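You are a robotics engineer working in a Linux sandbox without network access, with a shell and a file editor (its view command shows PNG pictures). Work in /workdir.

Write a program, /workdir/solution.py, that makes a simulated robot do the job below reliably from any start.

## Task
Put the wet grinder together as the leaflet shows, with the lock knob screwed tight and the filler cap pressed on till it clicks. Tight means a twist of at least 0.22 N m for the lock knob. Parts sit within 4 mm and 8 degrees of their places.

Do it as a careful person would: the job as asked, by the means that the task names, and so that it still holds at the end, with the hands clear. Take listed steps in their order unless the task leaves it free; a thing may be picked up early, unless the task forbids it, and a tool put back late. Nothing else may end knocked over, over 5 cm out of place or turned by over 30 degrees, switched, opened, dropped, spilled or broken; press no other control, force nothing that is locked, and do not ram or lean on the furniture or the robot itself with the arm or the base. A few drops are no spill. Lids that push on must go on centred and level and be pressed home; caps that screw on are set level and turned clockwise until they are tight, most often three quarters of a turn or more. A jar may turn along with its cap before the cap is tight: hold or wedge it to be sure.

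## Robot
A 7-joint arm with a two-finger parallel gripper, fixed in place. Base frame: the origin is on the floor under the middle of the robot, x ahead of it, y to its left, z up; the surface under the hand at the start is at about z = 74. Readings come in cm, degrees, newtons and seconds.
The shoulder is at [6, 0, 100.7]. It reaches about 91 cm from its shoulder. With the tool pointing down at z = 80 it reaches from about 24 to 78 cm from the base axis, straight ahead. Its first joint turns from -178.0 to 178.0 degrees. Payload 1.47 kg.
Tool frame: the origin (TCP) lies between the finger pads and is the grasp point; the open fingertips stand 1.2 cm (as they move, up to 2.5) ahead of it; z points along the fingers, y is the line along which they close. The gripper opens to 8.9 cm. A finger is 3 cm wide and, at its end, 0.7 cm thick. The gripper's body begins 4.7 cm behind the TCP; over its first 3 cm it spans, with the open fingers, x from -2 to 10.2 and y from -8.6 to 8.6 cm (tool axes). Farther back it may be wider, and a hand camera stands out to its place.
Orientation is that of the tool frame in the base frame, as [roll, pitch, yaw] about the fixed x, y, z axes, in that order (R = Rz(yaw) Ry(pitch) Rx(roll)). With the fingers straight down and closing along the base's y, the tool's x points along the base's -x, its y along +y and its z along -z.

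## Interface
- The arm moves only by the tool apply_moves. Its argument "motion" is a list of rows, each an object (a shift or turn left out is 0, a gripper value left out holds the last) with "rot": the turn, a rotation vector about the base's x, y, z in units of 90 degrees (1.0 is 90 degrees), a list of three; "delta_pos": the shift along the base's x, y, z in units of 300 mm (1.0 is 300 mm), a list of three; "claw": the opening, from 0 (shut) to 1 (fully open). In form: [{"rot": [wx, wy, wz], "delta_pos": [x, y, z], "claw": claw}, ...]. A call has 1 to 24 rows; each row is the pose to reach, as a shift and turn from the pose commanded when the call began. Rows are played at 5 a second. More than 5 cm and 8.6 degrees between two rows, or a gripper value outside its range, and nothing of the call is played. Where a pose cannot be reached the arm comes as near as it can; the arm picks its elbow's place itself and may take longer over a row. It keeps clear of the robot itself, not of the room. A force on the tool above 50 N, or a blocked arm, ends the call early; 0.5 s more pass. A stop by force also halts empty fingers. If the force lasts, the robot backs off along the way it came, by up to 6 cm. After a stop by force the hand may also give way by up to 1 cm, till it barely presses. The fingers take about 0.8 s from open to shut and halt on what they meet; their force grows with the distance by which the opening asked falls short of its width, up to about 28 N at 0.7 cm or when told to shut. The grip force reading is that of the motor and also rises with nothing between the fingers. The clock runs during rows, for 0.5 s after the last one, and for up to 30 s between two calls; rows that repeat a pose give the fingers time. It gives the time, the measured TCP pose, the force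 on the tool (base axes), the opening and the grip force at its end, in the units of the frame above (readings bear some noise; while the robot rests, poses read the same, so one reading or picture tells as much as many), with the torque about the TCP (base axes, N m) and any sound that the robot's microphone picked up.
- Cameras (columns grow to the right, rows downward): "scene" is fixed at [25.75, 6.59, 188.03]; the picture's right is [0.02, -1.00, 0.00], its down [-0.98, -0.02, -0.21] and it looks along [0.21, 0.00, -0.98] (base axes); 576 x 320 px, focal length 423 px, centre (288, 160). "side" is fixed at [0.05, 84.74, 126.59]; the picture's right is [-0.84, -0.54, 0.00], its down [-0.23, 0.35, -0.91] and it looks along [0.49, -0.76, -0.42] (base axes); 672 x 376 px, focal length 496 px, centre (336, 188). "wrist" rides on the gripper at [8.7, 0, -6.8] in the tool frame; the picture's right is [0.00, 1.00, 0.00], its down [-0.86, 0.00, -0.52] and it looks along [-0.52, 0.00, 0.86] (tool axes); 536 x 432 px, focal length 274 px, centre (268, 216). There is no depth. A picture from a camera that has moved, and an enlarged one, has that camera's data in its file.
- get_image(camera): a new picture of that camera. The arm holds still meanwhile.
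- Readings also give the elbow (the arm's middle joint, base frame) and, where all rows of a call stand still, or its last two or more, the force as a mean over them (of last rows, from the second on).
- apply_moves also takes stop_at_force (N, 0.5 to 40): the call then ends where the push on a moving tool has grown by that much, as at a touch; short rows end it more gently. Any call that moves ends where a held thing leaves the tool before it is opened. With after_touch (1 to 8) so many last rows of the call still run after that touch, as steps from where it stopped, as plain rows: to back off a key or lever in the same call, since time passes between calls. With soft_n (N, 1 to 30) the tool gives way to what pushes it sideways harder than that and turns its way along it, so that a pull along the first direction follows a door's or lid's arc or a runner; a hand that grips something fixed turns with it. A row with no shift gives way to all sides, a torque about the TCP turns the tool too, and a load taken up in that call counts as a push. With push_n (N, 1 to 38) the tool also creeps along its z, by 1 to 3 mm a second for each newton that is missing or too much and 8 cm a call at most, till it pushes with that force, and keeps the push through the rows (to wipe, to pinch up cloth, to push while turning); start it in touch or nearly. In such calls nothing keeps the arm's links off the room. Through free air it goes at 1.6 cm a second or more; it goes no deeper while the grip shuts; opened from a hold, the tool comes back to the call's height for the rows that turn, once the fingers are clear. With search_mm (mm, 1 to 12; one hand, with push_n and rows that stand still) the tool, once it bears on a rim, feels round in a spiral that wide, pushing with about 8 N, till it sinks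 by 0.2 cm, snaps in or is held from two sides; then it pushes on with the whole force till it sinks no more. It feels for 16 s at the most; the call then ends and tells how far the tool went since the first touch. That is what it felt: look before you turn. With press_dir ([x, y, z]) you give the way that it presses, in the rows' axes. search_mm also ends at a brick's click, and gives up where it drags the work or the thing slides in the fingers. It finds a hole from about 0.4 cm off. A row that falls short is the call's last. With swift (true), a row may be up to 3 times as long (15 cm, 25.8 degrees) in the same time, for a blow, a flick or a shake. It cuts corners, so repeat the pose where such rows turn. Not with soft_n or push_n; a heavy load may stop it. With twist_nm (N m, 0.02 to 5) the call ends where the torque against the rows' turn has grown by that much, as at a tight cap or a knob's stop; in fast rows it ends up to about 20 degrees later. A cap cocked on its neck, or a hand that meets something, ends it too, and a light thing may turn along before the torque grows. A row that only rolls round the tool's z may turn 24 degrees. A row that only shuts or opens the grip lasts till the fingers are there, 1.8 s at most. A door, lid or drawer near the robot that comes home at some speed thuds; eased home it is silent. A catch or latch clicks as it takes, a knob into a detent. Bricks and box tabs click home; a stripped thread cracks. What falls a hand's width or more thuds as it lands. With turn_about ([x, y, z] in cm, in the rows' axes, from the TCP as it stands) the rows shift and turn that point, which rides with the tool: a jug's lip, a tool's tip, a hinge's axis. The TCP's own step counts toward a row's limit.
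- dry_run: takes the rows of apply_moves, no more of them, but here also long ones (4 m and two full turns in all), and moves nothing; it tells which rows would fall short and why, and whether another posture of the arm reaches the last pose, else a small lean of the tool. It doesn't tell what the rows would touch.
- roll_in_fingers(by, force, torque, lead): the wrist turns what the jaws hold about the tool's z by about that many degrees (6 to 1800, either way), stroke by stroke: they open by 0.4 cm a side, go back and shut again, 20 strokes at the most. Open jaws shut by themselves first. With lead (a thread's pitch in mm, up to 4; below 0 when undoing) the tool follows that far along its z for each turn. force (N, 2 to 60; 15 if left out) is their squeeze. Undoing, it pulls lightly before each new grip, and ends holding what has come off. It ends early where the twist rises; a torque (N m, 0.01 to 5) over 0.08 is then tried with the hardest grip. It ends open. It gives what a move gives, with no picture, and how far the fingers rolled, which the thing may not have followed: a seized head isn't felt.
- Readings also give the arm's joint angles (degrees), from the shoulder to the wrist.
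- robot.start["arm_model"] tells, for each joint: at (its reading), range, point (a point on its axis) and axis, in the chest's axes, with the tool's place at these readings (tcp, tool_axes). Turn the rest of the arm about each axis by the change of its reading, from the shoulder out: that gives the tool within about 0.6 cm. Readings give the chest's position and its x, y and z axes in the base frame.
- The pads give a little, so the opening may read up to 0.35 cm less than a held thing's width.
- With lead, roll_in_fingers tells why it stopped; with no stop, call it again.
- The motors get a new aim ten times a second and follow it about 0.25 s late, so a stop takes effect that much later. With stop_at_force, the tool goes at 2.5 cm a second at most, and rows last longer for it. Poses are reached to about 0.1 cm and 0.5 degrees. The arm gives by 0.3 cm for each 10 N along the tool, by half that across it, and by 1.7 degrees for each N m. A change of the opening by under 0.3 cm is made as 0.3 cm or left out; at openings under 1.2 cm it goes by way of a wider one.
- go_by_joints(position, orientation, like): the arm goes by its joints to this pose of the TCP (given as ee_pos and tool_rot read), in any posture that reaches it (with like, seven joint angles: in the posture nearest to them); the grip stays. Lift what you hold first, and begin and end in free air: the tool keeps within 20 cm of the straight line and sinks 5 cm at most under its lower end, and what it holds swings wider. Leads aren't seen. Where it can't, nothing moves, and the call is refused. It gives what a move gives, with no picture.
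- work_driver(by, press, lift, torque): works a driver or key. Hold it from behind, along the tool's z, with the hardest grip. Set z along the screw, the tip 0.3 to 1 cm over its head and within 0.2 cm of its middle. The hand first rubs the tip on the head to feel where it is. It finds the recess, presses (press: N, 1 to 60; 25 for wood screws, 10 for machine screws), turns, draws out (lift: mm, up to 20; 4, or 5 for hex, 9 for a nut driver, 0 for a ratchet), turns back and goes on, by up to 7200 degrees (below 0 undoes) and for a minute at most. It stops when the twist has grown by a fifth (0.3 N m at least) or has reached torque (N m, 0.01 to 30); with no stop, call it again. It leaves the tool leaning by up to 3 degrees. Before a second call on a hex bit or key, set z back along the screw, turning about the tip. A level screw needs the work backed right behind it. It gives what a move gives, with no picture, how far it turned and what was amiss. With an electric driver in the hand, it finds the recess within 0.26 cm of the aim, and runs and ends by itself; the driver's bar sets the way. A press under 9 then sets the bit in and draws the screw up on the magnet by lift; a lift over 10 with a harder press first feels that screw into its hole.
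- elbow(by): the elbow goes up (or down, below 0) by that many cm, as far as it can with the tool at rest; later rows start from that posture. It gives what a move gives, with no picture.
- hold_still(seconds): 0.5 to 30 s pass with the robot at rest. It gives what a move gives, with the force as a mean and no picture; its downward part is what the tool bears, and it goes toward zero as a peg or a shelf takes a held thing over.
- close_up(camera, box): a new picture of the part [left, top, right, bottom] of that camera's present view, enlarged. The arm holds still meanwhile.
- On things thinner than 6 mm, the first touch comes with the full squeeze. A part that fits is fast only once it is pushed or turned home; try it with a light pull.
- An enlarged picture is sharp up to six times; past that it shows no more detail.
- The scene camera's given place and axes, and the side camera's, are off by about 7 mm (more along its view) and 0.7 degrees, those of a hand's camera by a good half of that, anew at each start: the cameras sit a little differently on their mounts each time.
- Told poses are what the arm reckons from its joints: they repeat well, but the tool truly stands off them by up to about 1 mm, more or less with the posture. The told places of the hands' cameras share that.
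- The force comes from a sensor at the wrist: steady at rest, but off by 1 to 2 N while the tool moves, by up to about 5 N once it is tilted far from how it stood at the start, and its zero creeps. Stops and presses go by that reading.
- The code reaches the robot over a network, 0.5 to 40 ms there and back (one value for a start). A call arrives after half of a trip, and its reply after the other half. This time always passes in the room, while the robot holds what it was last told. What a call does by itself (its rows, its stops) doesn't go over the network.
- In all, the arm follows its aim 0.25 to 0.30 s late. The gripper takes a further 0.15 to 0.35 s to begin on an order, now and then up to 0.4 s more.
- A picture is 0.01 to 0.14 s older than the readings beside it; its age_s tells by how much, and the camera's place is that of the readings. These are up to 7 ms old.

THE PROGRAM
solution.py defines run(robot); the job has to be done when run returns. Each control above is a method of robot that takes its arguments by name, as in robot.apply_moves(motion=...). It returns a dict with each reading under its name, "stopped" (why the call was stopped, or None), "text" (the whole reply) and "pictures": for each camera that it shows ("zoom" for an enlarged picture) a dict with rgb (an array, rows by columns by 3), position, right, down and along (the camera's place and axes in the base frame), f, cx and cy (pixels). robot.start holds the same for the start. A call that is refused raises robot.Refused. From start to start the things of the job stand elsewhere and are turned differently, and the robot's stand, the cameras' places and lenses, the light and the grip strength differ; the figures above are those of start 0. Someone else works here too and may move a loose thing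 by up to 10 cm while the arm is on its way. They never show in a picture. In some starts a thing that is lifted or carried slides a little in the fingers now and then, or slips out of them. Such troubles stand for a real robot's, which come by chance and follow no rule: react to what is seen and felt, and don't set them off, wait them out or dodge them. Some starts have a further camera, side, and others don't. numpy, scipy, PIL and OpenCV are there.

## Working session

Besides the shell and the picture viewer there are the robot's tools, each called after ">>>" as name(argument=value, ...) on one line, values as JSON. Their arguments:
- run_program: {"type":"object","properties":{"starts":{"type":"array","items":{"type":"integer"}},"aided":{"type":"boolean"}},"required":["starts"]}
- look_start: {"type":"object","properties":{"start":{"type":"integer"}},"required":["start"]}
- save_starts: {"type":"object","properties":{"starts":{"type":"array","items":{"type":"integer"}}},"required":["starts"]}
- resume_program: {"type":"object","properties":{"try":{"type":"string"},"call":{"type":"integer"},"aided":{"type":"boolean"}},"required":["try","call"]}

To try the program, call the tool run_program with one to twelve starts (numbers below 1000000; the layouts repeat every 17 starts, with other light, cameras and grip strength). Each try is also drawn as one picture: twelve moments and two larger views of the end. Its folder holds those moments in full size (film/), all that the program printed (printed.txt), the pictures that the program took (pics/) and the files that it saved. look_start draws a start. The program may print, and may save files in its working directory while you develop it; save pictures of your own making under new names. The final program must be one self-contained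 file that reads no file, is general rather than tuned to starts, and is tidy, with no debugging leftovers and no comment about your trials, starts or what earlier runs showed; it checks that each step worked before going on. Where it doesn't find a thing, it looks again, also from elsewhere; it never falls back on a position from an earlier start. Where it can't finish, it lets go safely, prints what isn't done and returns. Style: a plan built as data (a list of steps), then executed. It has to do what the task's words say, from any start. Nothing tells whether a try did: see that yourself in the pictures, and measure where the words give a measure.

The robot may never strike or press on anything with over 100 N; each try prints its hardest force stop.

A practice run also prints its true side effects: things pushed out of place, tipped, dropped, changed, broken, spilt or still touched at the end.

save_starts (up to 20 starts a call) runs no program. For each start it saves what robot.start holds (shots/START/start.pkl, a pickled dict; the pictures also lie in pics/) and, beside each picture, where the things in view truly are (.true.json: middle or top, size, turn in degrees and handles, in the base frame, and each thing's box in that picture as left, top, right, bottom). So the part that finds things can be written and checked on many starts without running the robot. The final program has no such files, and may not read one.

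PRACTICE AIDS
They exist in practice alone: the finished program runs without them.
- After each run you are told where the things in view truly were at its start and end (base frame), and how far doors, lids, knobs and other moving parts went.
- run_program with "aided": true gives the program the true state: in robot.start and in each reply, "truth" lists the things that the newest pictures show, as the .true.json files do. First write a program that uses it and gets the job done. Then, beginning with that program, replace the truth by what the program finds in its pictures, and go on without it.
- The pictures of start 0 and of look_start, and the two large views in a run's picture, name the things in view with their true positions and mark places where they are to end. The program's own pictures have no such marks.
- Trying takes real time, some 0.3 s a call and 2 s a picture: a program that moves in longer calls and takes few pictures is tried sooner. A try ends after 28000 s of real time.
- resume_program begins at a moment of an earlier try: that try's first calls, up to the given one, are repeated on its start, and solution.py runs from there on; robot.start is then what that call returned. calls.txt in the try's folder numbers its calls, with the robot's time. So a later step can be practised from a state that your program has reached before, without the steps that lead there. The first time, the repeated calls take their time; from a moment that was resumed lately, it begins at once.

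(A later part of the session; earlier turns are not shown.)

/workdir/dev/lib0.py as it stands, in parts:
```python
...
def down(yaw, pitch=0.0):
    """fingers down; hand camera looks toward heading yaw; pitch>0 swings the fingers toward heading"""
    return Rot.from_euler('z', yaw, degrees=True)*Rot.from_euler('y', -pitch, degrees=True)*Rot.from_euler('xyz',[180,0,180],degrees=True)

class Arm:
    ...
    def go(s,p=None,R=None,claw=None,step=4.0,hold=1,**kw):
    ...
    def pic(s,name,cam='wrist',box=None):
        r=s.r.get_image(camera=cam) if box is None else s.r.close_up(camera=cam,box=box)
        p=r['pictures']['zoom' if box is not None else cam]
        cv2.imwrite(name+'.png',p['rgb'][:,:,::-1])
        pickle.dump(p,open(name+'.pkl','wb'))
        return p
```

>>> run_program(starts=[0])

```text
start 0: the program crashed; ended at 2 s after 7 calls; force stops 0; side effects: none; picture: runs/004_start0/film.png
truly, at the start (base frame, cm): wet grinder middle [49.3, 10.5, 85.6], turned -87.0 degrees; drive ring middle [60.3, -9.5, 75.0], turned -91.0 degrees; grinder drum middle [39.8, 37.6, 79.4], turned -88.0 degrees; nylon washer middle [60.2, -21.0, 75.4], turned -91.0 degrees; roller holder middle [51.3, -10.9, 77.3], turned -91.0 degrees; roller stone middle [36.3, -9.6, 78.2], turned -91.0 degrees; batter wiper middle [43.3, -10.0, 77.7], turned 179.0 degrees; roller stone middle [36.2, -18.9, 78.2], turned -91.0 degrees; batter wiper middle [43.2, -18.0, 77.7], turned 179.0 degrees; pressure plate middle [51.7, -20.1, 75.2], turned -91.0 degrees; steel spring middle [59.8, -15.8, 75.3], turned -91.0 degrees; drum lid middle [63.5, 37.2, 77.9], turned -94.0 degrees; lock knob middle [67.8, -10.1, 75.5], turned -91.0 degrees; filler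 cap middle [67.4, -19.6, 75.1], turned -91.0 degrees; teal tray middle [51.3, -14.9, 76.7], turned -91.0 degrees
truly, at the end (base frame, cm): wet grinder middle [49.3, 10.5, 85.6], turned -87.0 degrees; drive ring middle [60.3, -9.5, 75.0], turned -91.0 degrees; grinder drum middle [39.8, 37.6, 79.4], turned -88.0 degrees; nylon washer middle [60.2, -21.0, 75.4], turned -91.0 degrees; roller holder middle [51.3, -10.9, 77.3], turned -91.0 degrees; roller stone middle [36.3, -9.6, 78.2], turned -91.0 degrees; batter wiper middle [43.3, -10.0, 77.7], turned 179.0 degrees; roller stone middle [36.2, -18.9, 78.2], turned -91.0 degrees; batter wiper middle [43.2, -18.0, 77.7], turned 179.0 degrees; pressure plate middle [51.7, -20.1, 75.2], turned -91.0 degrees; steel spring middle [59.8, -15.8, 75.3], turned -91.0 degrees; drum lid middle [63.5, 37.2, 77.9], turned -94.0 degrees; lock knob middle [67.8, -10.1, 75.5], turned -91.0 degrees; filler cap middle [67.4, -19.6, 75.1], turned -91.0 degrees; leaflet middle [85.4, -19.2, 87.3], turned -94.0 degrees; teal tray middle [51.3, -14.9, 76.7], turned -91.0 degrees
time_s: 1.9
ee_pos: [63.93, -22.02, 109.98]
tool_rot: [-179.8, 44.8, 176.1]
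force: [0.0, -0.4, -0.2]
moment: [0.04, -0.04, 0.05]
width: 8.89
grasp_force: 0.0
joint angles: [-23.9, 0.5, 1.1, 112.9, 30.3, 26.5, 138.8]
elbow: [11.11, -2.1, 130.01]
joints allow a turn about the tool's z of: [30.0, -310.0]
chest position: [0.0, -0.02, 100.7]
chest axes: [[1.0, 0.0, 0.0], [0.0, 1.0, 0.0], [0.0, 0.0, 1.0]]
Traceback (most recent call last):
  File "solution.py", line 42, in run
    a.pic(f'z_{y}_{x}','wrist',[x,y,x+93,y+75])
    ~~~~~^^^^^^^^^^^^^^^^^^^^^^^^^^^^^^^^^^^^^^
  File "solution.py", line 30, in pic
    r=s.r.get_image(camera=cam) if box is None else s.r.close_up(camera=cam,box=box)
                                                    ~~~~~~~~~~~~^^^^^^^^^^^^^^^^^^^^
Refused: 545 is not a number from 0 to 536
```

View /workdir/runs/004_start0/w1.png

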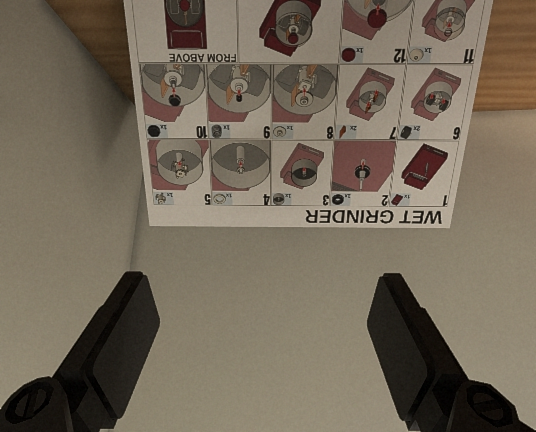

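```bash
cd /workdir; cat dev/lib0.py > solution.py; cat >> solution.py <<'E'
def run(robot):
    a=Arm(robot)
    r=a.go([65,-20,108],down(-4,32)); print(r['text'])
    p=a.pic('w1')
    rows=[]
    for y in range(0,360,72):
        row=[]
        for x in range(90,500,89):
            p=a.pic(f'z_{y}_{x}','wrist',[x,y,x+89,y+72]); row.append(p['rgb'])
        rows.append(np.hstack(row))
    cv2.imwrite('leaf.png',np.vstack(rows)[::-1,::-1,::-1])
E
```

```text
(no output)
```

>>> run_program(starts=[0])

```text
start 0: the program ran to its end; ended at 3 s after 27 calls; force stops 0; side effects: none; picture: runs/005_start0/film.png
truly, at the start (base frame, cm): wet grinder middle [49.3, 10.5, 85.6], turned -87.0 degrees; drive ring middle [60.3, -9.5, 75.0], turned -91.0 degrees; grinder drum middle [39.8, 37.6, 79.4], turned -88.0 degrees; nylon washer middle [60.2, -21.0, 75.4], turned -91.0 degrees; roller holder middle [51.3, -10.9, 77.3], turned -91.0 degrees; roller stone middle [36.3, -9.6, 78.2], turned -91.0 degrees; batter wiper middle [43.3, -10.0, 77.7], turned 179.0 degrees; roller stone middle [36.2, -18.9, 78.2], turned -91.0 degrees; batter wiper middle [43.2, -18.0, 77.7], turned 179.0 degrees; pressure plate middle [51.7, -20.1, 75.2], turned -91.0 degrees; steel spring middle [59.8, -15.8, 75.3], turned -91.0 degrees; drum lid middle [63.5, 37.2, 77.9], turned -94.0 degrees; lock knob middle [67.8, -10.1, 75.5], turned -91.0 degrees; filler cap middle [67.4, -19.6, 75.1], turned -91.0 degrees; teal tray middle [51.3, -14.9, 76.7], turned -91.0 degrees
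truly, at the end (base frame, cm): wet grinder middle [49.3, 10.5, 85.6], turned -87.0 degrees; drive ring middle [60.3, -9.5, 75.0], turned -91.0 degrees; grinder drum middle [39.8, 37.6, 79.4], turned -88.0 degrees; nylon washer middle [60.2, -21.0, 75.4], turned -91.0 degrees; roller holder middle [51.3, -10.9, 77.3], turned -91.0 degrees; roller stone middle [36.3, -9.6, 78.2], turned -91.0 degrees; batter wiper middle [43.3, -10.0, 77.7], turned 179.0 degrees; roller stone middle [36.2, -18.9, 78.2], turned -91.0 degrees; batter wiper middle [43.2, -18.0, 77.7], turned 179.0 degrees; pressure plate middle [51.7, -20.1, 75.2], turned -91.0 degrees; steel spring middle [59.8, -15.8, 75.3], turned -91.0 degrees; drum lid middle [63.5, 37.2, 77.9], turned -94.0 degrees; lock knob middle [67.8, -10.1, 75.5], turned -91.0 degrees; filler cap middle [67.4, -19.6, 75.1], turned -91.0 degrees; leaflet middle [85.4, -19.2, 87.3], turned -94.0 degrees; teal tray middle [51.3, -14.9, 76.7], turned -91.0 degrees
time_s: 1.8
ee_pos: [64.96, -20.01, 107.95]
tool_rot: [-179.9, 31.8, 176.2]
force: [-0.1, -0.2, -0.2]
moment: [0.02, -0.05, 0.01]
width: 8.89
grasp_force: 0.0
joint angles: [-23.2, 6.1, 2.3, 103.2, 13.3, 40.8, 155.1]
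elbow: [13.81, -3.1, 129.31]
joints allow a turn about the tool's z of: [20.0, -330.0]
chest position: [0.0, -0.02, 100.7]
chest axes: [[1.0, 0.0, 0.0], [0.0, 1.0, 0.0], [0.0, 0.0, 1.0]]
```

```bash
cd /workdir; python3 -c "
import cv2
im=cv2.imread('runs/005_start0/leaf.png'); print(im.shape)
im=cv2.convertScaleAbs(im,alpha=1.5)
cv2.imwrite('dev/leaf_a.png',im[150:1500,100:1450]);cv2.imwrite('dev/leaf_b.png',im[150:1500,1350:2680]); cv2.imwrite('dev/leaf.png',cv2.resize(im,None,fx=0.6,fy=0.6,interpolation=cv2.INTER_AREA))"
```

```text
(2160, 2680, 3)
```

View /workdir/dev/leaf.png

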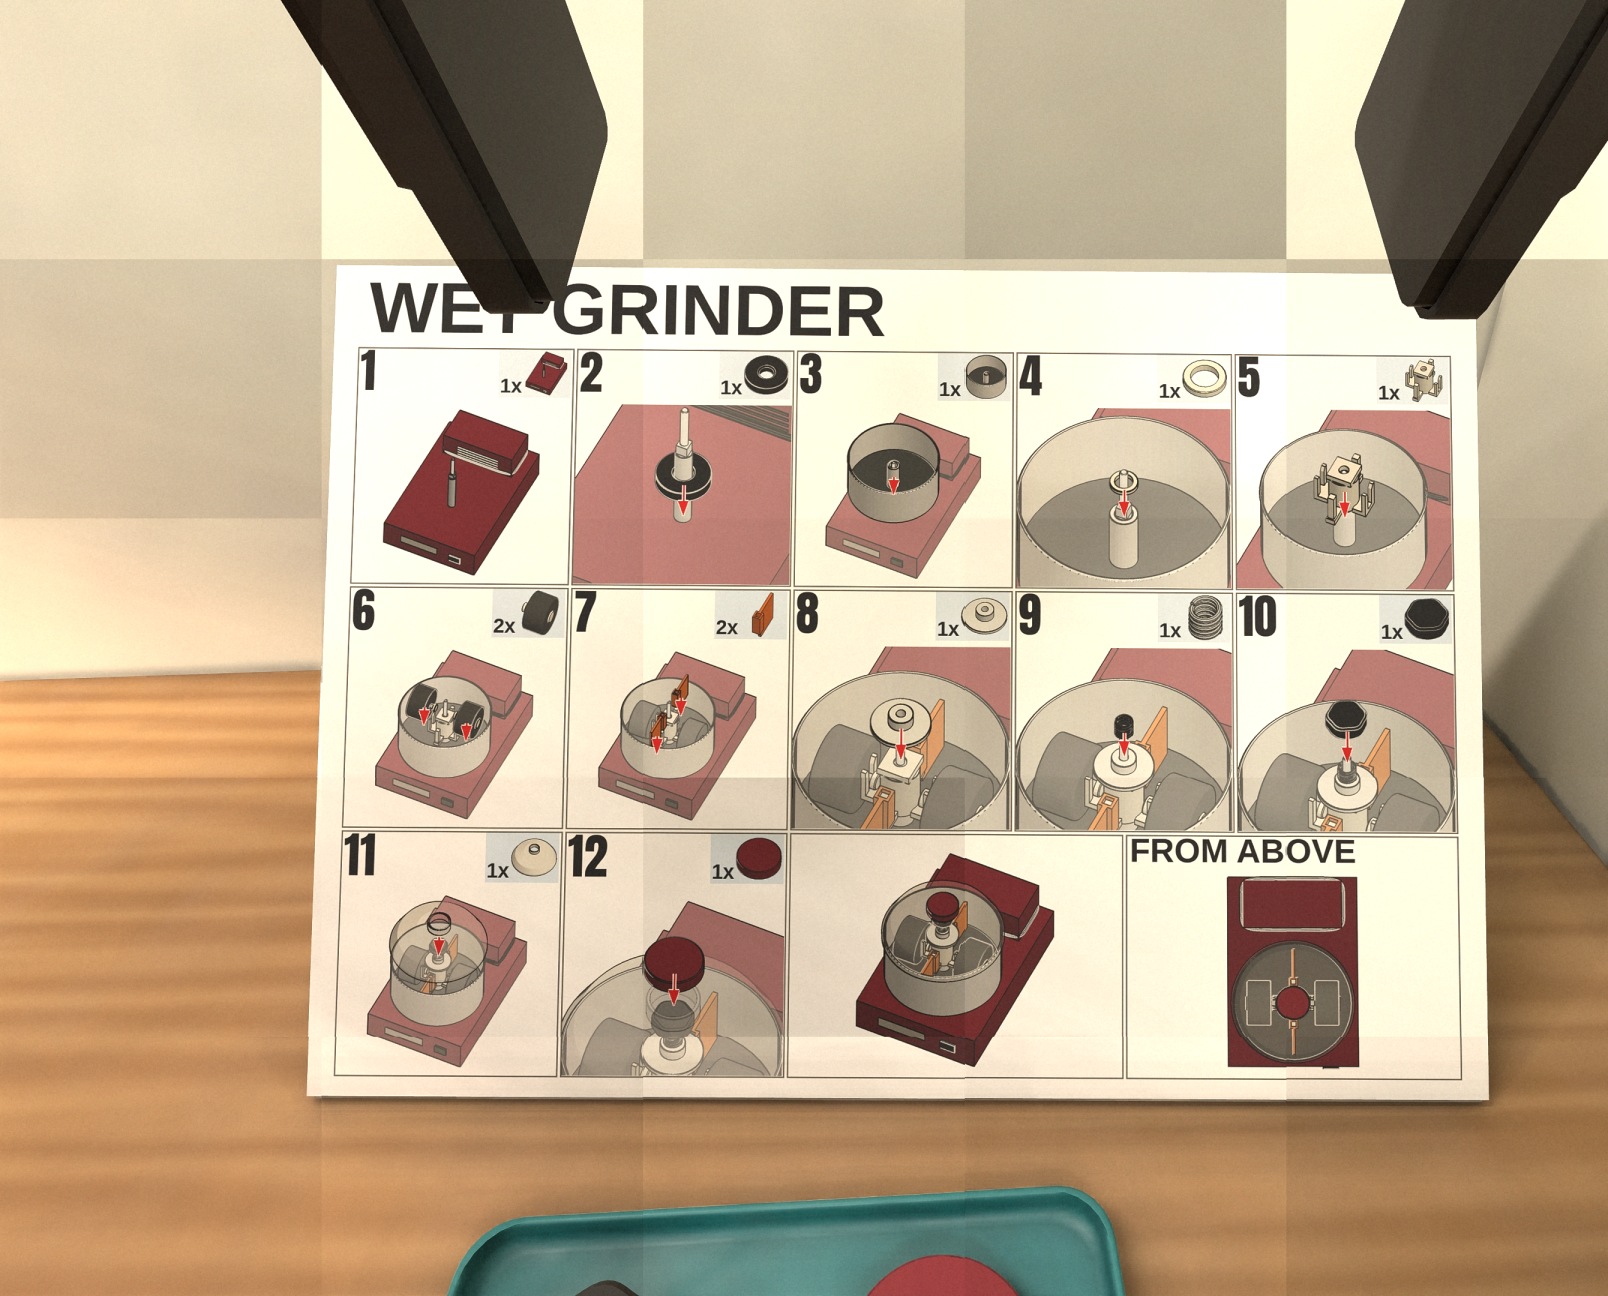

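```bash
cd /workdir; python3 -c "
import cv2
im=cv2.imread('runs/005_start0/leaf.png')
im=cv2.convertScaleAbs(im,alpha=1.3)
import numpy as np
def c(x0,y0,x1,y1): return cv2.resize(im[int(y0/.6):int(y1/.6),int(x0/.6):int(x1/.6)],(640,680),interpolation=cv2.INTER_CUBIC)
cv2.imwrite('dev/leaf_a.png',np.vstack([np.hstack([c(572,350,795,588),c(1235,350,1455,588)]),np.hstack([c(790,590,1012,830),c(1180,840,1402,1080)])]))"
cat dev/lib0.py > solution.py; cat >> solution.py <<'E'
def proj(p,X):
    d=np.array(X,float)-p['position']; z=d@p['along']
    return np.array([p['cx']+p['f']*(d@p['right'])/z,p['cy']+p['f']*(d@p['down'])/z]),z
def zoom(a,p,name,X,r):
    (u,v),z=proj(p,X); h=p['f']*r/z; w=h*536/432
    return a.pic(name,'wrist',[max(0,u-w),max(0,v-h),min(536,u+w),min(432,v+h)])
def run(robot):
    a=Arm(robot)
    parts=dict(ring=([60.3,-9.5,75],3.5),washer=([60.2,-21,75.4],2.5),holder=([51.3,-10.9,77.3],5),stone=([36.3,-9.6,78.2],5.5),wiper=([43.3,-10,77.7],5),plate=([51.7,-20.1,75.2],3.5),spring=([59.8,-15.8,75.3],2),knob=([67.8,-10.1,75.5],3),cap=([67.4,-19.6,75.1],3.5))
    for tag,pos,R in [('a',[50,-15,95],down(0,0)),('b',[40,-15,90],down(0,15)),('c',[52,-25,92],down(90,15))]:
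        r=a.go(pos,R,hold=3)
        p=a.pic('w'+tag)
        for n,(X,rr) in parts.items():
            (u,v),z=proj(p,X)
            if 10<u<526 and 10<v<420 and z>0: zoom(a,p,f'{n}_{tag}',X,rr)
    a.go([45,-15,108],down(0,0))
    a.go([36,10.5,103],down(0,15),hold=3); p=a.pic('wd')
    zoom(a,p,'spindle_d',[45.5,10.3,93],6)
    zoom(a,p,'spindle_d2',[45.5,10.3,86],6)
    a.go([36,37.5,100],down(0,0),hold=3); p=a.pic('we')
    zoom(a,p,'drum_e',[39.8,37.6,83],4)
    a.go([54,37.5,97],down(0,15),hold=3); p=a.pic('wf')
    zoom(a,p,'lid_f',[63.5,37.2,80],5)
E
```

```text
(no output)
```

View /workdir/dev/leaf_a.png

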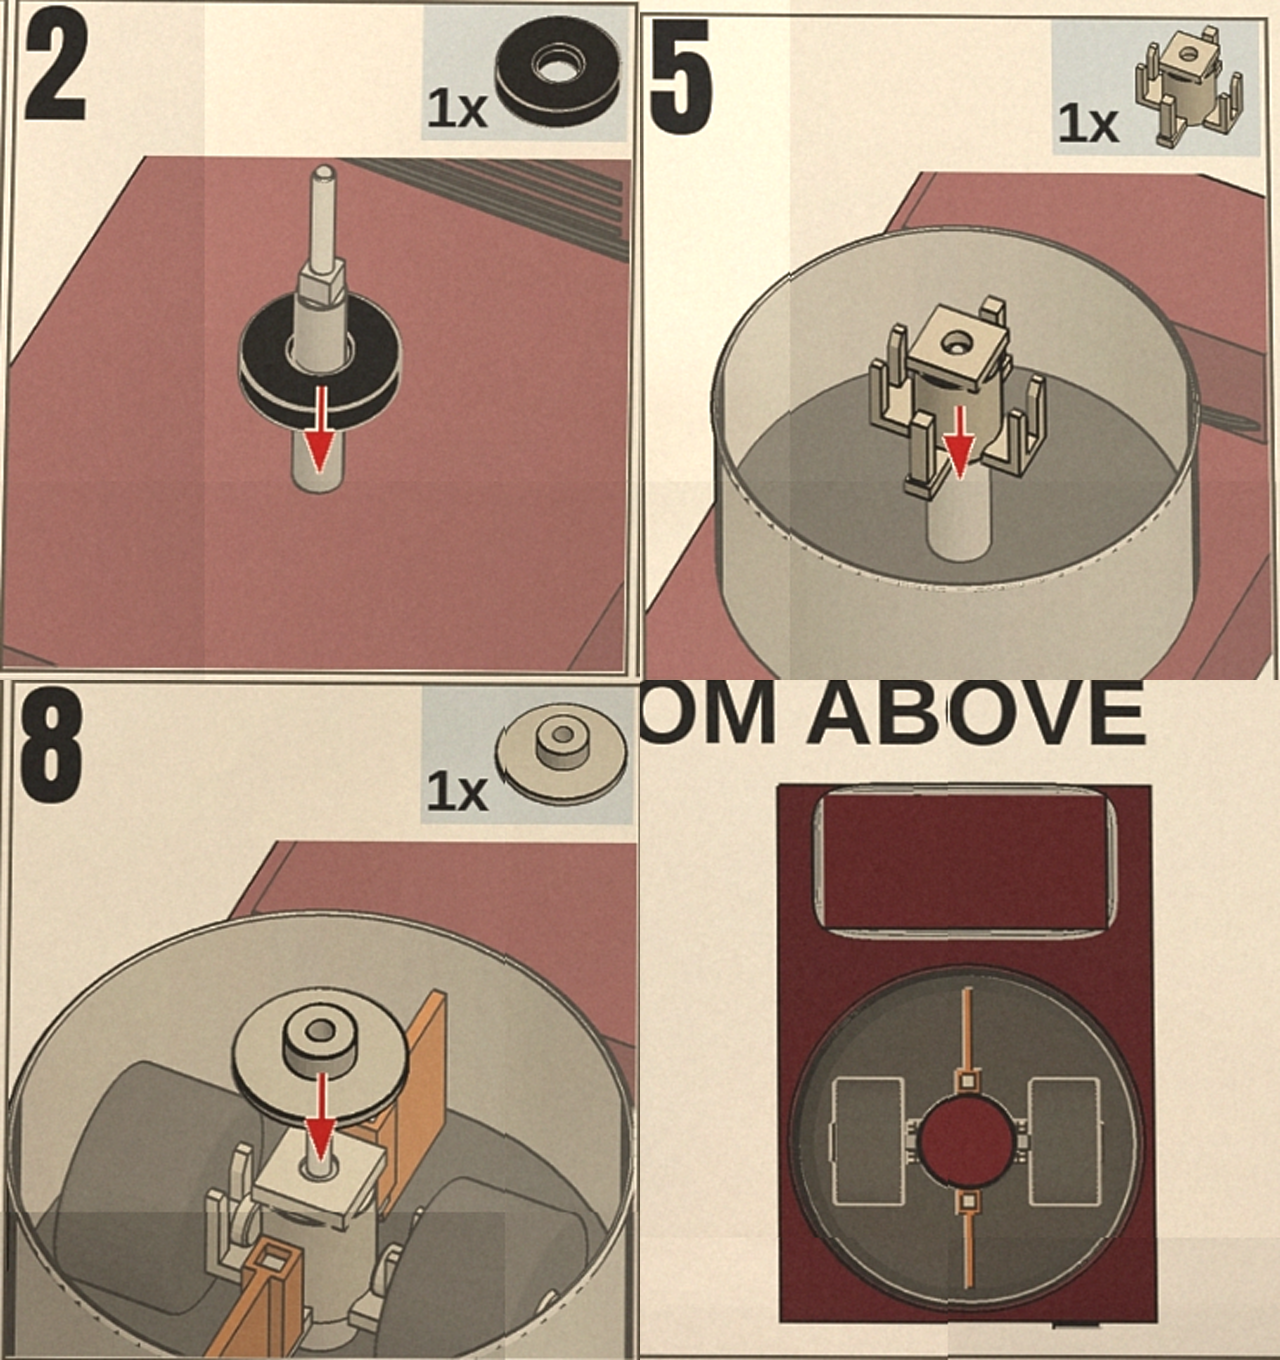

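>>> run_program(starts=[0])

```text
start 0: the program ran to its end; ended at 19 s after 43 calls; force stops 0; side effects: none; picture: runs/006_start0/film.png
truly, at the start (base frame, cm): wet grinder middle [49.3, 10.5, 85.6], turned -87.0 degrees; drive ring middle [60.3, -9.5, 75.0], turned -91.0 degrees; grinder drum middle [39.8, 37.6, 79.4], turned -88.0 degrees; nylon washer middle [60.2, -21.0, 75.4], turned -91.0 degrees; roller holder middle [51.3, -10.9, 77.3], turned -91.0 degrees; roller stone middle [36.3, -9.6, 78.2], turned -91.0 degrees; batter wiper middle [43.3, -10.0, 77.7], turned 179.0 degrees; roller stone middle [36.2, -18.9, 78.2], turned -91.0 degrees; batter wiper middle [43.2, -18.0, 77.7], turned 179.0 degrees; pressure plate middle [51.7, -20.1, 75.2], turned -91.0 degrees; steel spring middle [59.8, -15.8, 75.3], turned -91.0 degrees; drum lid middle [63.5, 37.2, 77.9], turned -94.0 degrees; lock knob middle [67.8, -10.1, 75.5], turned -91.0 degrees; filler cap middle [67.4, -19.6, 75.1], turned -91.0 degrees; teal tray middle [51.3, -14.9, 76.7], turned -91.0 degrees
truly, at the end (base frame, cm): wet grinder middle [49.3, 10.5, 85.6], turned -87.0 degrees; drive ring middle [60.3, -9.5, 75.0], turned -91.0 degrees; grinder drum middle [39.8, 37.6, 79.4], turned -88.0 degrees; nylon washer middle [60.2, -21.0, 75.4], turned -91.0 degrees; roller holder middle [51.3, -10.9, 77.3], turned -91.0 degrees; roller stone middle [36.3, -9.6, 78.2], turned -91.0 degrees; batter wiper middle [43.3, -10.0, 77.7], turned 179.0 degrees; roller stone middle [36.2, -18.9, 78.2], turned -91.0 degrees; batter wiper middle [43.2, -18.0, 77.7], turned 179.0 degrees; pressure plate middle [51.7, -20.1, 75.2], turned -91.0 degrees; steel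 spring middle [59.8, -15.8, 75.3], turned -91.0 degrees; drum lid middle [63.5, 37.2, 77.9], turned -94.0 degrees; lock knob middle [67.8, -10.1, 75.5], turned -91.0 degrees; filler cap middle [67.4, -19.6, 75.1], turned -91.0 degrees
```

```bash
cd /workdir; cat > dev/mont.py <<'E'
import sys,cv2,numpy as np,os
out=sys.argv[1]; n=int(sys.argv[2]); W=int(sys.argv[3]); fs=sys.argv[4:]
l=[]
for f in fs:
    im=cv2.imread(f); H=int(W*432/536)
    s=min(W/im.shape[1],H/im.shape[0]); im=cv2.resize(im,None,fx=s,fy=s,interpolation=cv2.INTER_AREA)
    c=np.zeros((H,W,3),np.uint8); im=im[:H,:W]; c[:im.shape[0],:im.shape[1]]=im
    cv2.putText(c,os.path.basename(f)[:-4],(3,14),0,0.5,(0,255,255),1); l.append(c)
while len(l)%n: l.append(np.zeros_like(l[0]))
cv2.imwrite(out,np.vstack([np.hstack(l[i:i+n]) for i in range(0,len(l),n)]))
E
cd runs/006_start0; ls *.png; python3 ../../dev/mont.py ../../dev/m1.png 3 536 holder_?.png stone_?.png wiper_?.png;  python3 ../../dev/mont.py ../../dev/m2.png 6 300 ring_?.png washer_?.png plate_?.png spring_?.png knob_?.png cap_?.png; python3 ../../dev/mont.py ../../dev/m3.png 4 450 wa.png wb.png wc.png wd.png we.png wf.png spindle*.png drum*.png lid*.png
```

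```text
cap_a.png
cap_b.png
cap_c.png
drum_e.png
film.png
holder_a.png
holder_b.png
holder_c.png
knob_a.png
knob_b.png
knob_c.png
lid_f.png
plate_a.png
plate_b.png
plate_c.png
ring_a.png
ring_b.png
ring_c.png
spindle_d.png
spindle_d2.png
spring_a.png
spring_b.png
spring_c.png
stone_b.png
stone_c.png
wa.png
washer_a.png
washer_b.png
washer_c.png
wb.png
wc.png
wd.png
we.png
wf.png
wiper_a.png
wiper_b.png
wiper_c.png
```

View /workdir/dev/m1.png

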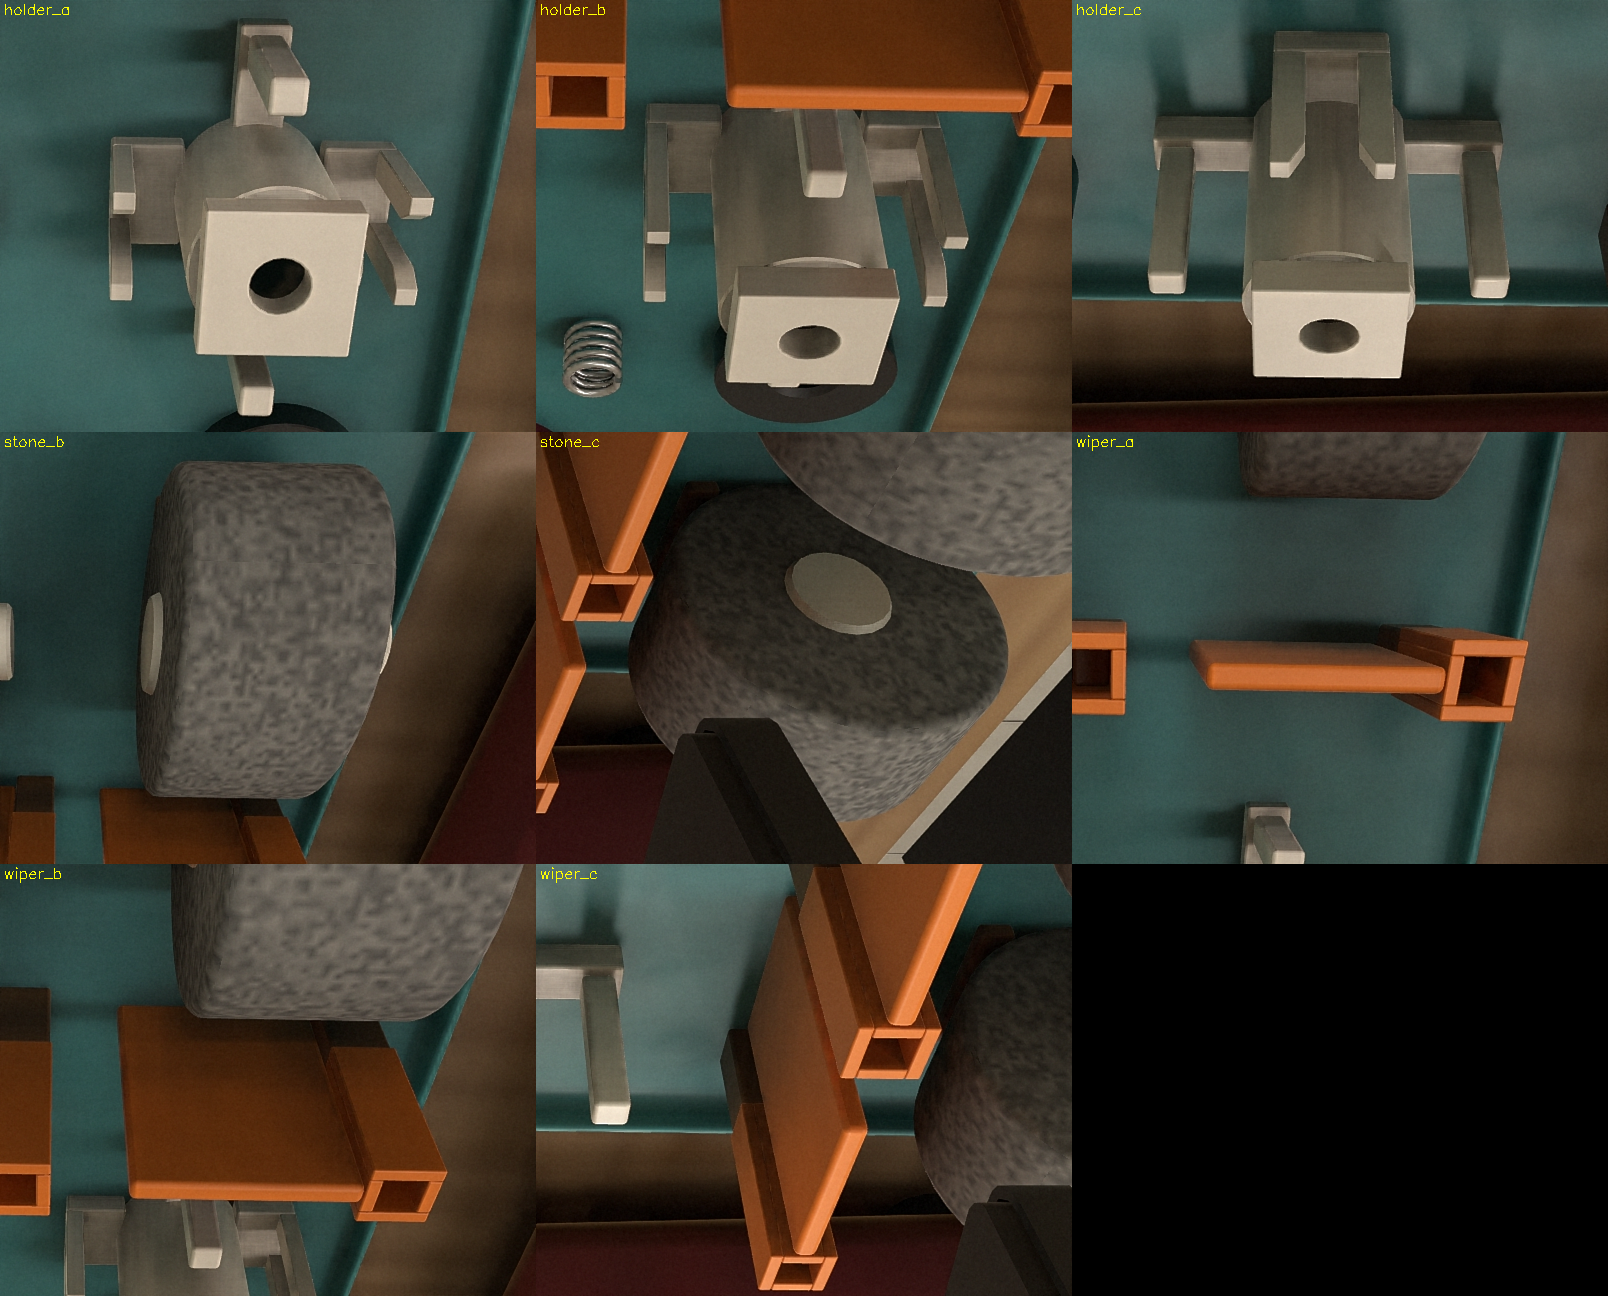

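View /workdir/dev/m2.png

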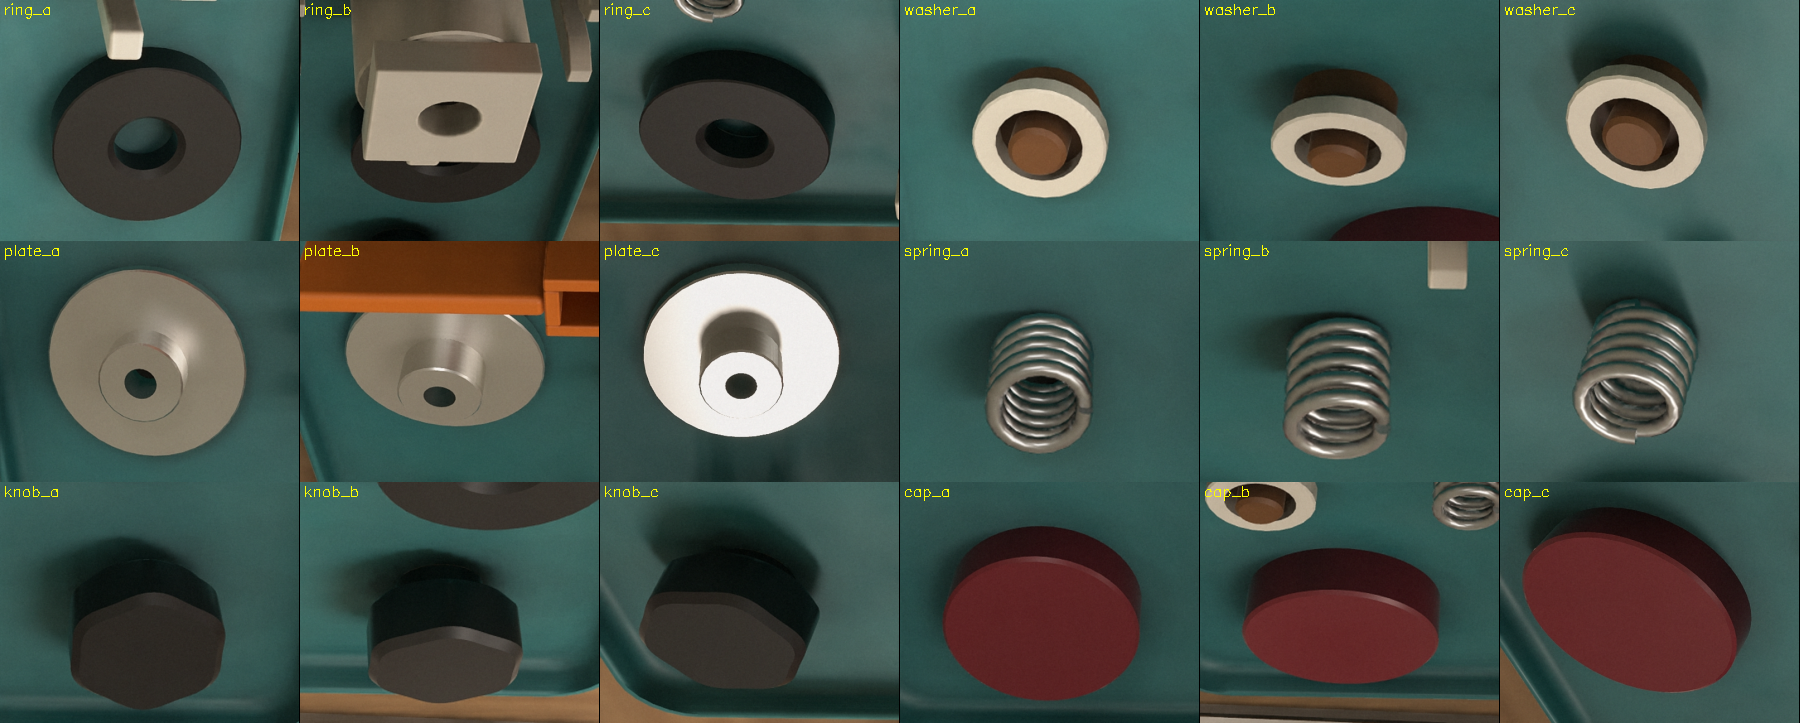

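View /workdir/dev/m3.png

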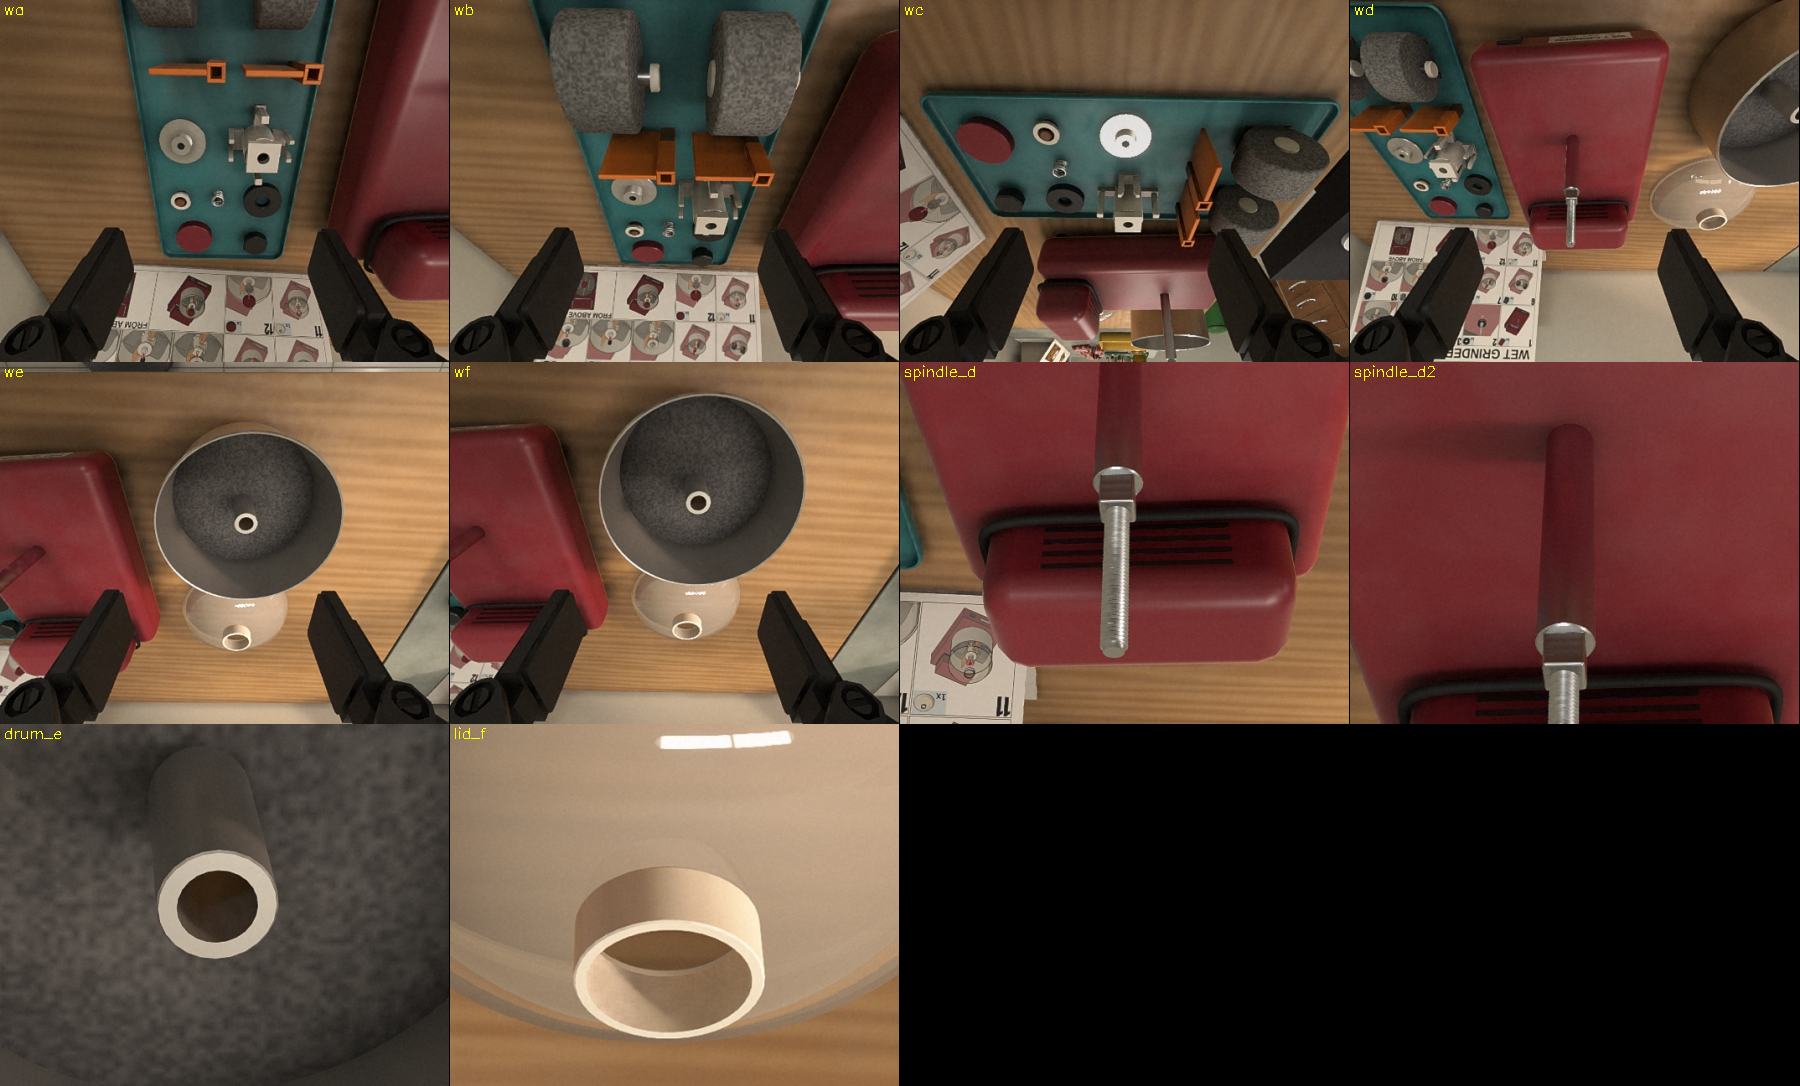

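```bash
cd /workdir; cat >> dev/lib0.py <<'E'
def proj(p,X):
    d=np.array(X,float)-p['position']; z=d@p['along']
    return np.array([p['cx']+p['f']*(d@p['right'])/z,p['cy']+p['f']*(d@p['down'])/z]),z
def zoom(a,p,name,X,r,cam='wrist'):
    H,W=p['rgb'].shape[:2]
    (u,v),z=proj(p,X); h=p['f']*r/z; w=h*W/H
    return a.pic(name,cam,[max(0,u-w),max(0,v-h),min(W,u+w),min(H,v+h)])
E
cat dev/lib0.py > solution.py; cat >> solution.py <<'E'
def run(robot):
    print(robot.start['truth'] if 'truth' in robot.start else None)
    a=Arm(robot)
    s=robot.start['pictures']['side']
    a.go([40,0,112],down(0))
    a.go([28,48,118],down(20))
    for yaw,claw in [(25,1.0),(25,0.6),(25,0.3),(25,0.0),(115,0.0),(115,1.0)]:
        r=a.go([24,50,112],down(yaw+100),claw=claw,hold=8)
        print(yaw,claw,r['ee_pos'],r['tool_rot'],r['width'],r['joint angles'])
        zoom(a,s,f'g_{yaw}_{claw}',[24,50,119],11,'side')
        a.pic(f'w_{yaw}_{claw}')
E
```

```text
(no output)
```

>>> run_program(starts=[0], aided=true)

```text
start 0: the program ran to its end; ended at 28 s after 20 calls; force stops 0; side effects: none; picture: runs/007_start0/film.png
truly, at the start (base frame, cm): wet grinder middle [49.3, 10.5, 85.6], turned -87.0 degrees; drive ring middle [60.3, -9.5, 75.0], turned -91.0 degrees; grinder drum middle [39.8, 37.6, 79.4], turned -88.0 degrees; nylon washer middle [60.2, -21.0, 75.4], turned -91.0 degrees; roller holder middle [51.3, -10.9, 77.3], turned -91.0 degrees; roller stone middle [36.3, -9.6, 78.2], turned -91.0 degrees; batter wiper middle [43.3, -10.0, 77.7], turned 179.0 degrees; roller stone middle [36.2, -18.9, 78.2], turned -91.0 degrees; batter wiper middle [43.2, -18.0, 77.7], turned 179.0 degrees; pressure plate middle [51.7, -20.1,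 75.2], turned -91.0 degrees; steel spring middle [59.8, -15.8, 75.3], turned -91.0 degrees; drum lid middle [63.5, 37.2, 77.9], turned -94.0 degrees; lock knob middle [67.8, -10.1, 75.5], turned -91.0 degrees; filler cap middle [67.4, -19.6, 75.1], turned -91.0 degrees; teal tray middle [51.3, -14.9, 76.7], turned -91.0 degrees
truly, at the end (base frame, cm): wet grinder middle [49.3, 10.5, 85.6], turned -87.0 degrees; drive ring middle [60.3, -9.5, 75.0], turned -91.0 degrees; grinder drum middle [39.8, 37.6, 79.4], turned -88.0 degrees; nylon washer middle [60.2, -21.0, 75.4], turned -91.0 degrees; roller holder middle [51.3, -10.9, 77.3], turned -91.0 degrees; roller stone middle [36.3, -9.6, 78.2], turned -91.0 degrees; batter wiper middle [43.3, -10.0, 77.7], turned 179.0 degrees; roller stone middle [36.2, -18.9, 78.2], turned -91.0 degrees; batter wiper middle [43.2, -18.0, 77.7], turned 179.0 degrees; pressure plate middle [51.7, -20.1, 75.2], turned -91.0 degrees; steel spring middle [59.8, -15.8, 75.3], turned -91.0 degrees; drum lid middle [63.5, 37.2, 77.9], turned -94.0 degrees; lock knob middle [67.8, -10.1, 75.5], turned -91.0 degrees; filler cap middle [67.4, -19.6, 75.1], turned -91.0 degrees
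.3]}, {'name': 'drive ring', 'centre': [60.3, -9.5, 75.0], 'size': [5.4, 5.1, 1.2], 'yaw': -91.0, 'tilt': 0, 'foot_top_z': [74.4, 75.6]}, {'name': 'grinder drum', 'centre': [39.8, 37.6, 79.4], 'size': [20.4, 20.4, 10.8], 'yaw': -88.0, 'tilt': 0, 'foot_top_z': [74.0, 84.8]}, {'name': 'nylon washer', 'centre': [60.2, -21.0, 75.4], 'size': [2.8, 2.6, 0.5], 'yaw': -91.0, 'tilt': 0, 'foot_top_z': [75.2, 75.7]}, {'name': 'roller holder', 'centre': [51.3, -10.9, 77.3], 'size': [7.0, 8.4, 5.9], 'yaw': -91.0, 'tilt': 0, 'foot_top_z': [74.4, 80.3]}, {'name': 'roller stone', 'centre': [36.3, -9.6, 78.2], 'size': [5.8, 7.6, 7.6], 'yaw': -91.0, 'tilt': 0, 'foot_top_z': [74.4, 82.0]}, {'name': 'batter wiper', 'centre': [43.3, -10.0, 77.7], 'size': [1.5, 6.4, 6.6], 'yaw': 179.0, 'tilt': 0, 'foot_top_z': [74.4, 81.0]}, {'name': 'roller stone', 'centre': [36.2, -18.9, 78.2], 'size': [5.8, 7.6, 7.6], 'yaw': -91.0, 'tilt': 0, 'foot_top_z': [74.4, 82.0]}, {'name': 'batter wiper', 'centre': [43.2, -18.0, 77.7], 'size': [1.5, 6.4, 6.6], 'yaw': 179.0, 'tilt': 0, 'foot_top_z': [74.4, 81.0]}, {'name': 'pressure plate', 'centre': [51.7, -20.1, 75.2], 'size': [5.8, 5.5, 1.7], 'yaw': -91.0, 'tilt': 0, 'foot_top_z': [74.4, 76.1]}, {'name': 'steel spring', 'centre': [59.8, -15.8, 75.3], 'size': [1.8, 1.8, 1.8], 'yaw': -91.0, 'tilt': 0, 'foot_top_z': [74.4, 76.2]}, {'name': 'drum lid', 'centre': [63.5, 37.2, 77.9], 'size': [21.5, 21.5, 7.8], 'yaw': -94.0, 'tilt': 0, 'foot_top_z': [74.0, 81.8]}, {'name': 'lock knob', 'centre': [67.8, -10.1, 75.5], 'size': [3.8, 3.8, 2.3], 'yaw': -91.0, 'tilt': 0, 'foot_top_z': [74.4, 76.7]}, {'name': 'filler cap', 'centre': [67.4, -19.6, 75.1], 'size': [5.6, 5.6, 1.4], 'yaw': -91.0, 'tilt': 0, 'foot_top_z': [74.4, 75.8]}, {'name': 'teal tray', 'centre': [51.3, -14.9, 76.7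], 'size': [20.0, 42.0, 5.4], 'yaw': -91.0, 'tilt': 0, 'foot_top_z': [74.0, 79.4]}]
25 1.0 [25.82, 42.42, 110.92] [-179.8, 0.1, -57.7] 8.89 [-73.6, -84.6, 36.7, 87.5, 84.6, 143.2, 71.3]
25 0.6 [25.82, 42.42, 110.92] [-179.8, 0.1, -57.7] 5.29 [-73.6, -84.6, 36.7, 87.5, 84.6, 143.2, 71.3]
25 0.3 [25.82, 42.42, 110.92] [-179.8, 0.1, -57.7] 2.66 [-73.6, -84.6, 36.7, 87.5, 84.6, 143.2, 71.3]
25 0.0 [25.82, 42.42, 110.92] [-179.8, 0.1, -57.7] 0.0 [-73.6, -84.6, 36.7, 87.5, 84.6, 143.2, 71.3]
115 0.0 [25.81, 42.41, 110.92] [-179.6, 0.1, 32.1] 0.0 [-71.3, -82.5, 39.5, 87.5, 81.8, 140.6, -18.1]
115 1.0 [25.81, 42.41, 110.92] [-179.6, 0.1, 32.1] 8.89 [-71.3, -82.5, 39.5, 87.5, 81.8, 140.6, -18.1]
```

```bash
cd /workdir/runs/007_start0; python3 ../../dev/mont.py ../../dev/m1.png 3 600 g_25_1.0.png g_25_0.6.png g_25_0.3.png g_25_0.0.png g_115_0.0.png g_115_1.0.png w_25_1.0.png w_25_0.3.png w_25_0.0.png; cat calls.txt | head -12
```

```text
1 2.2 s apply_moves
2 6.5 s apply_moves
3 11.5 s apply_moves
4 11.5 s close_up
5 11.5 s get_image
6 14.5 s apply_moves
7 14.5 s close_up
8 14.5 s get_image
9 17.3 s apply_moves
10 17.3 s close_up
11 17.4 s get_image
12 20.1 s apply_moves
```

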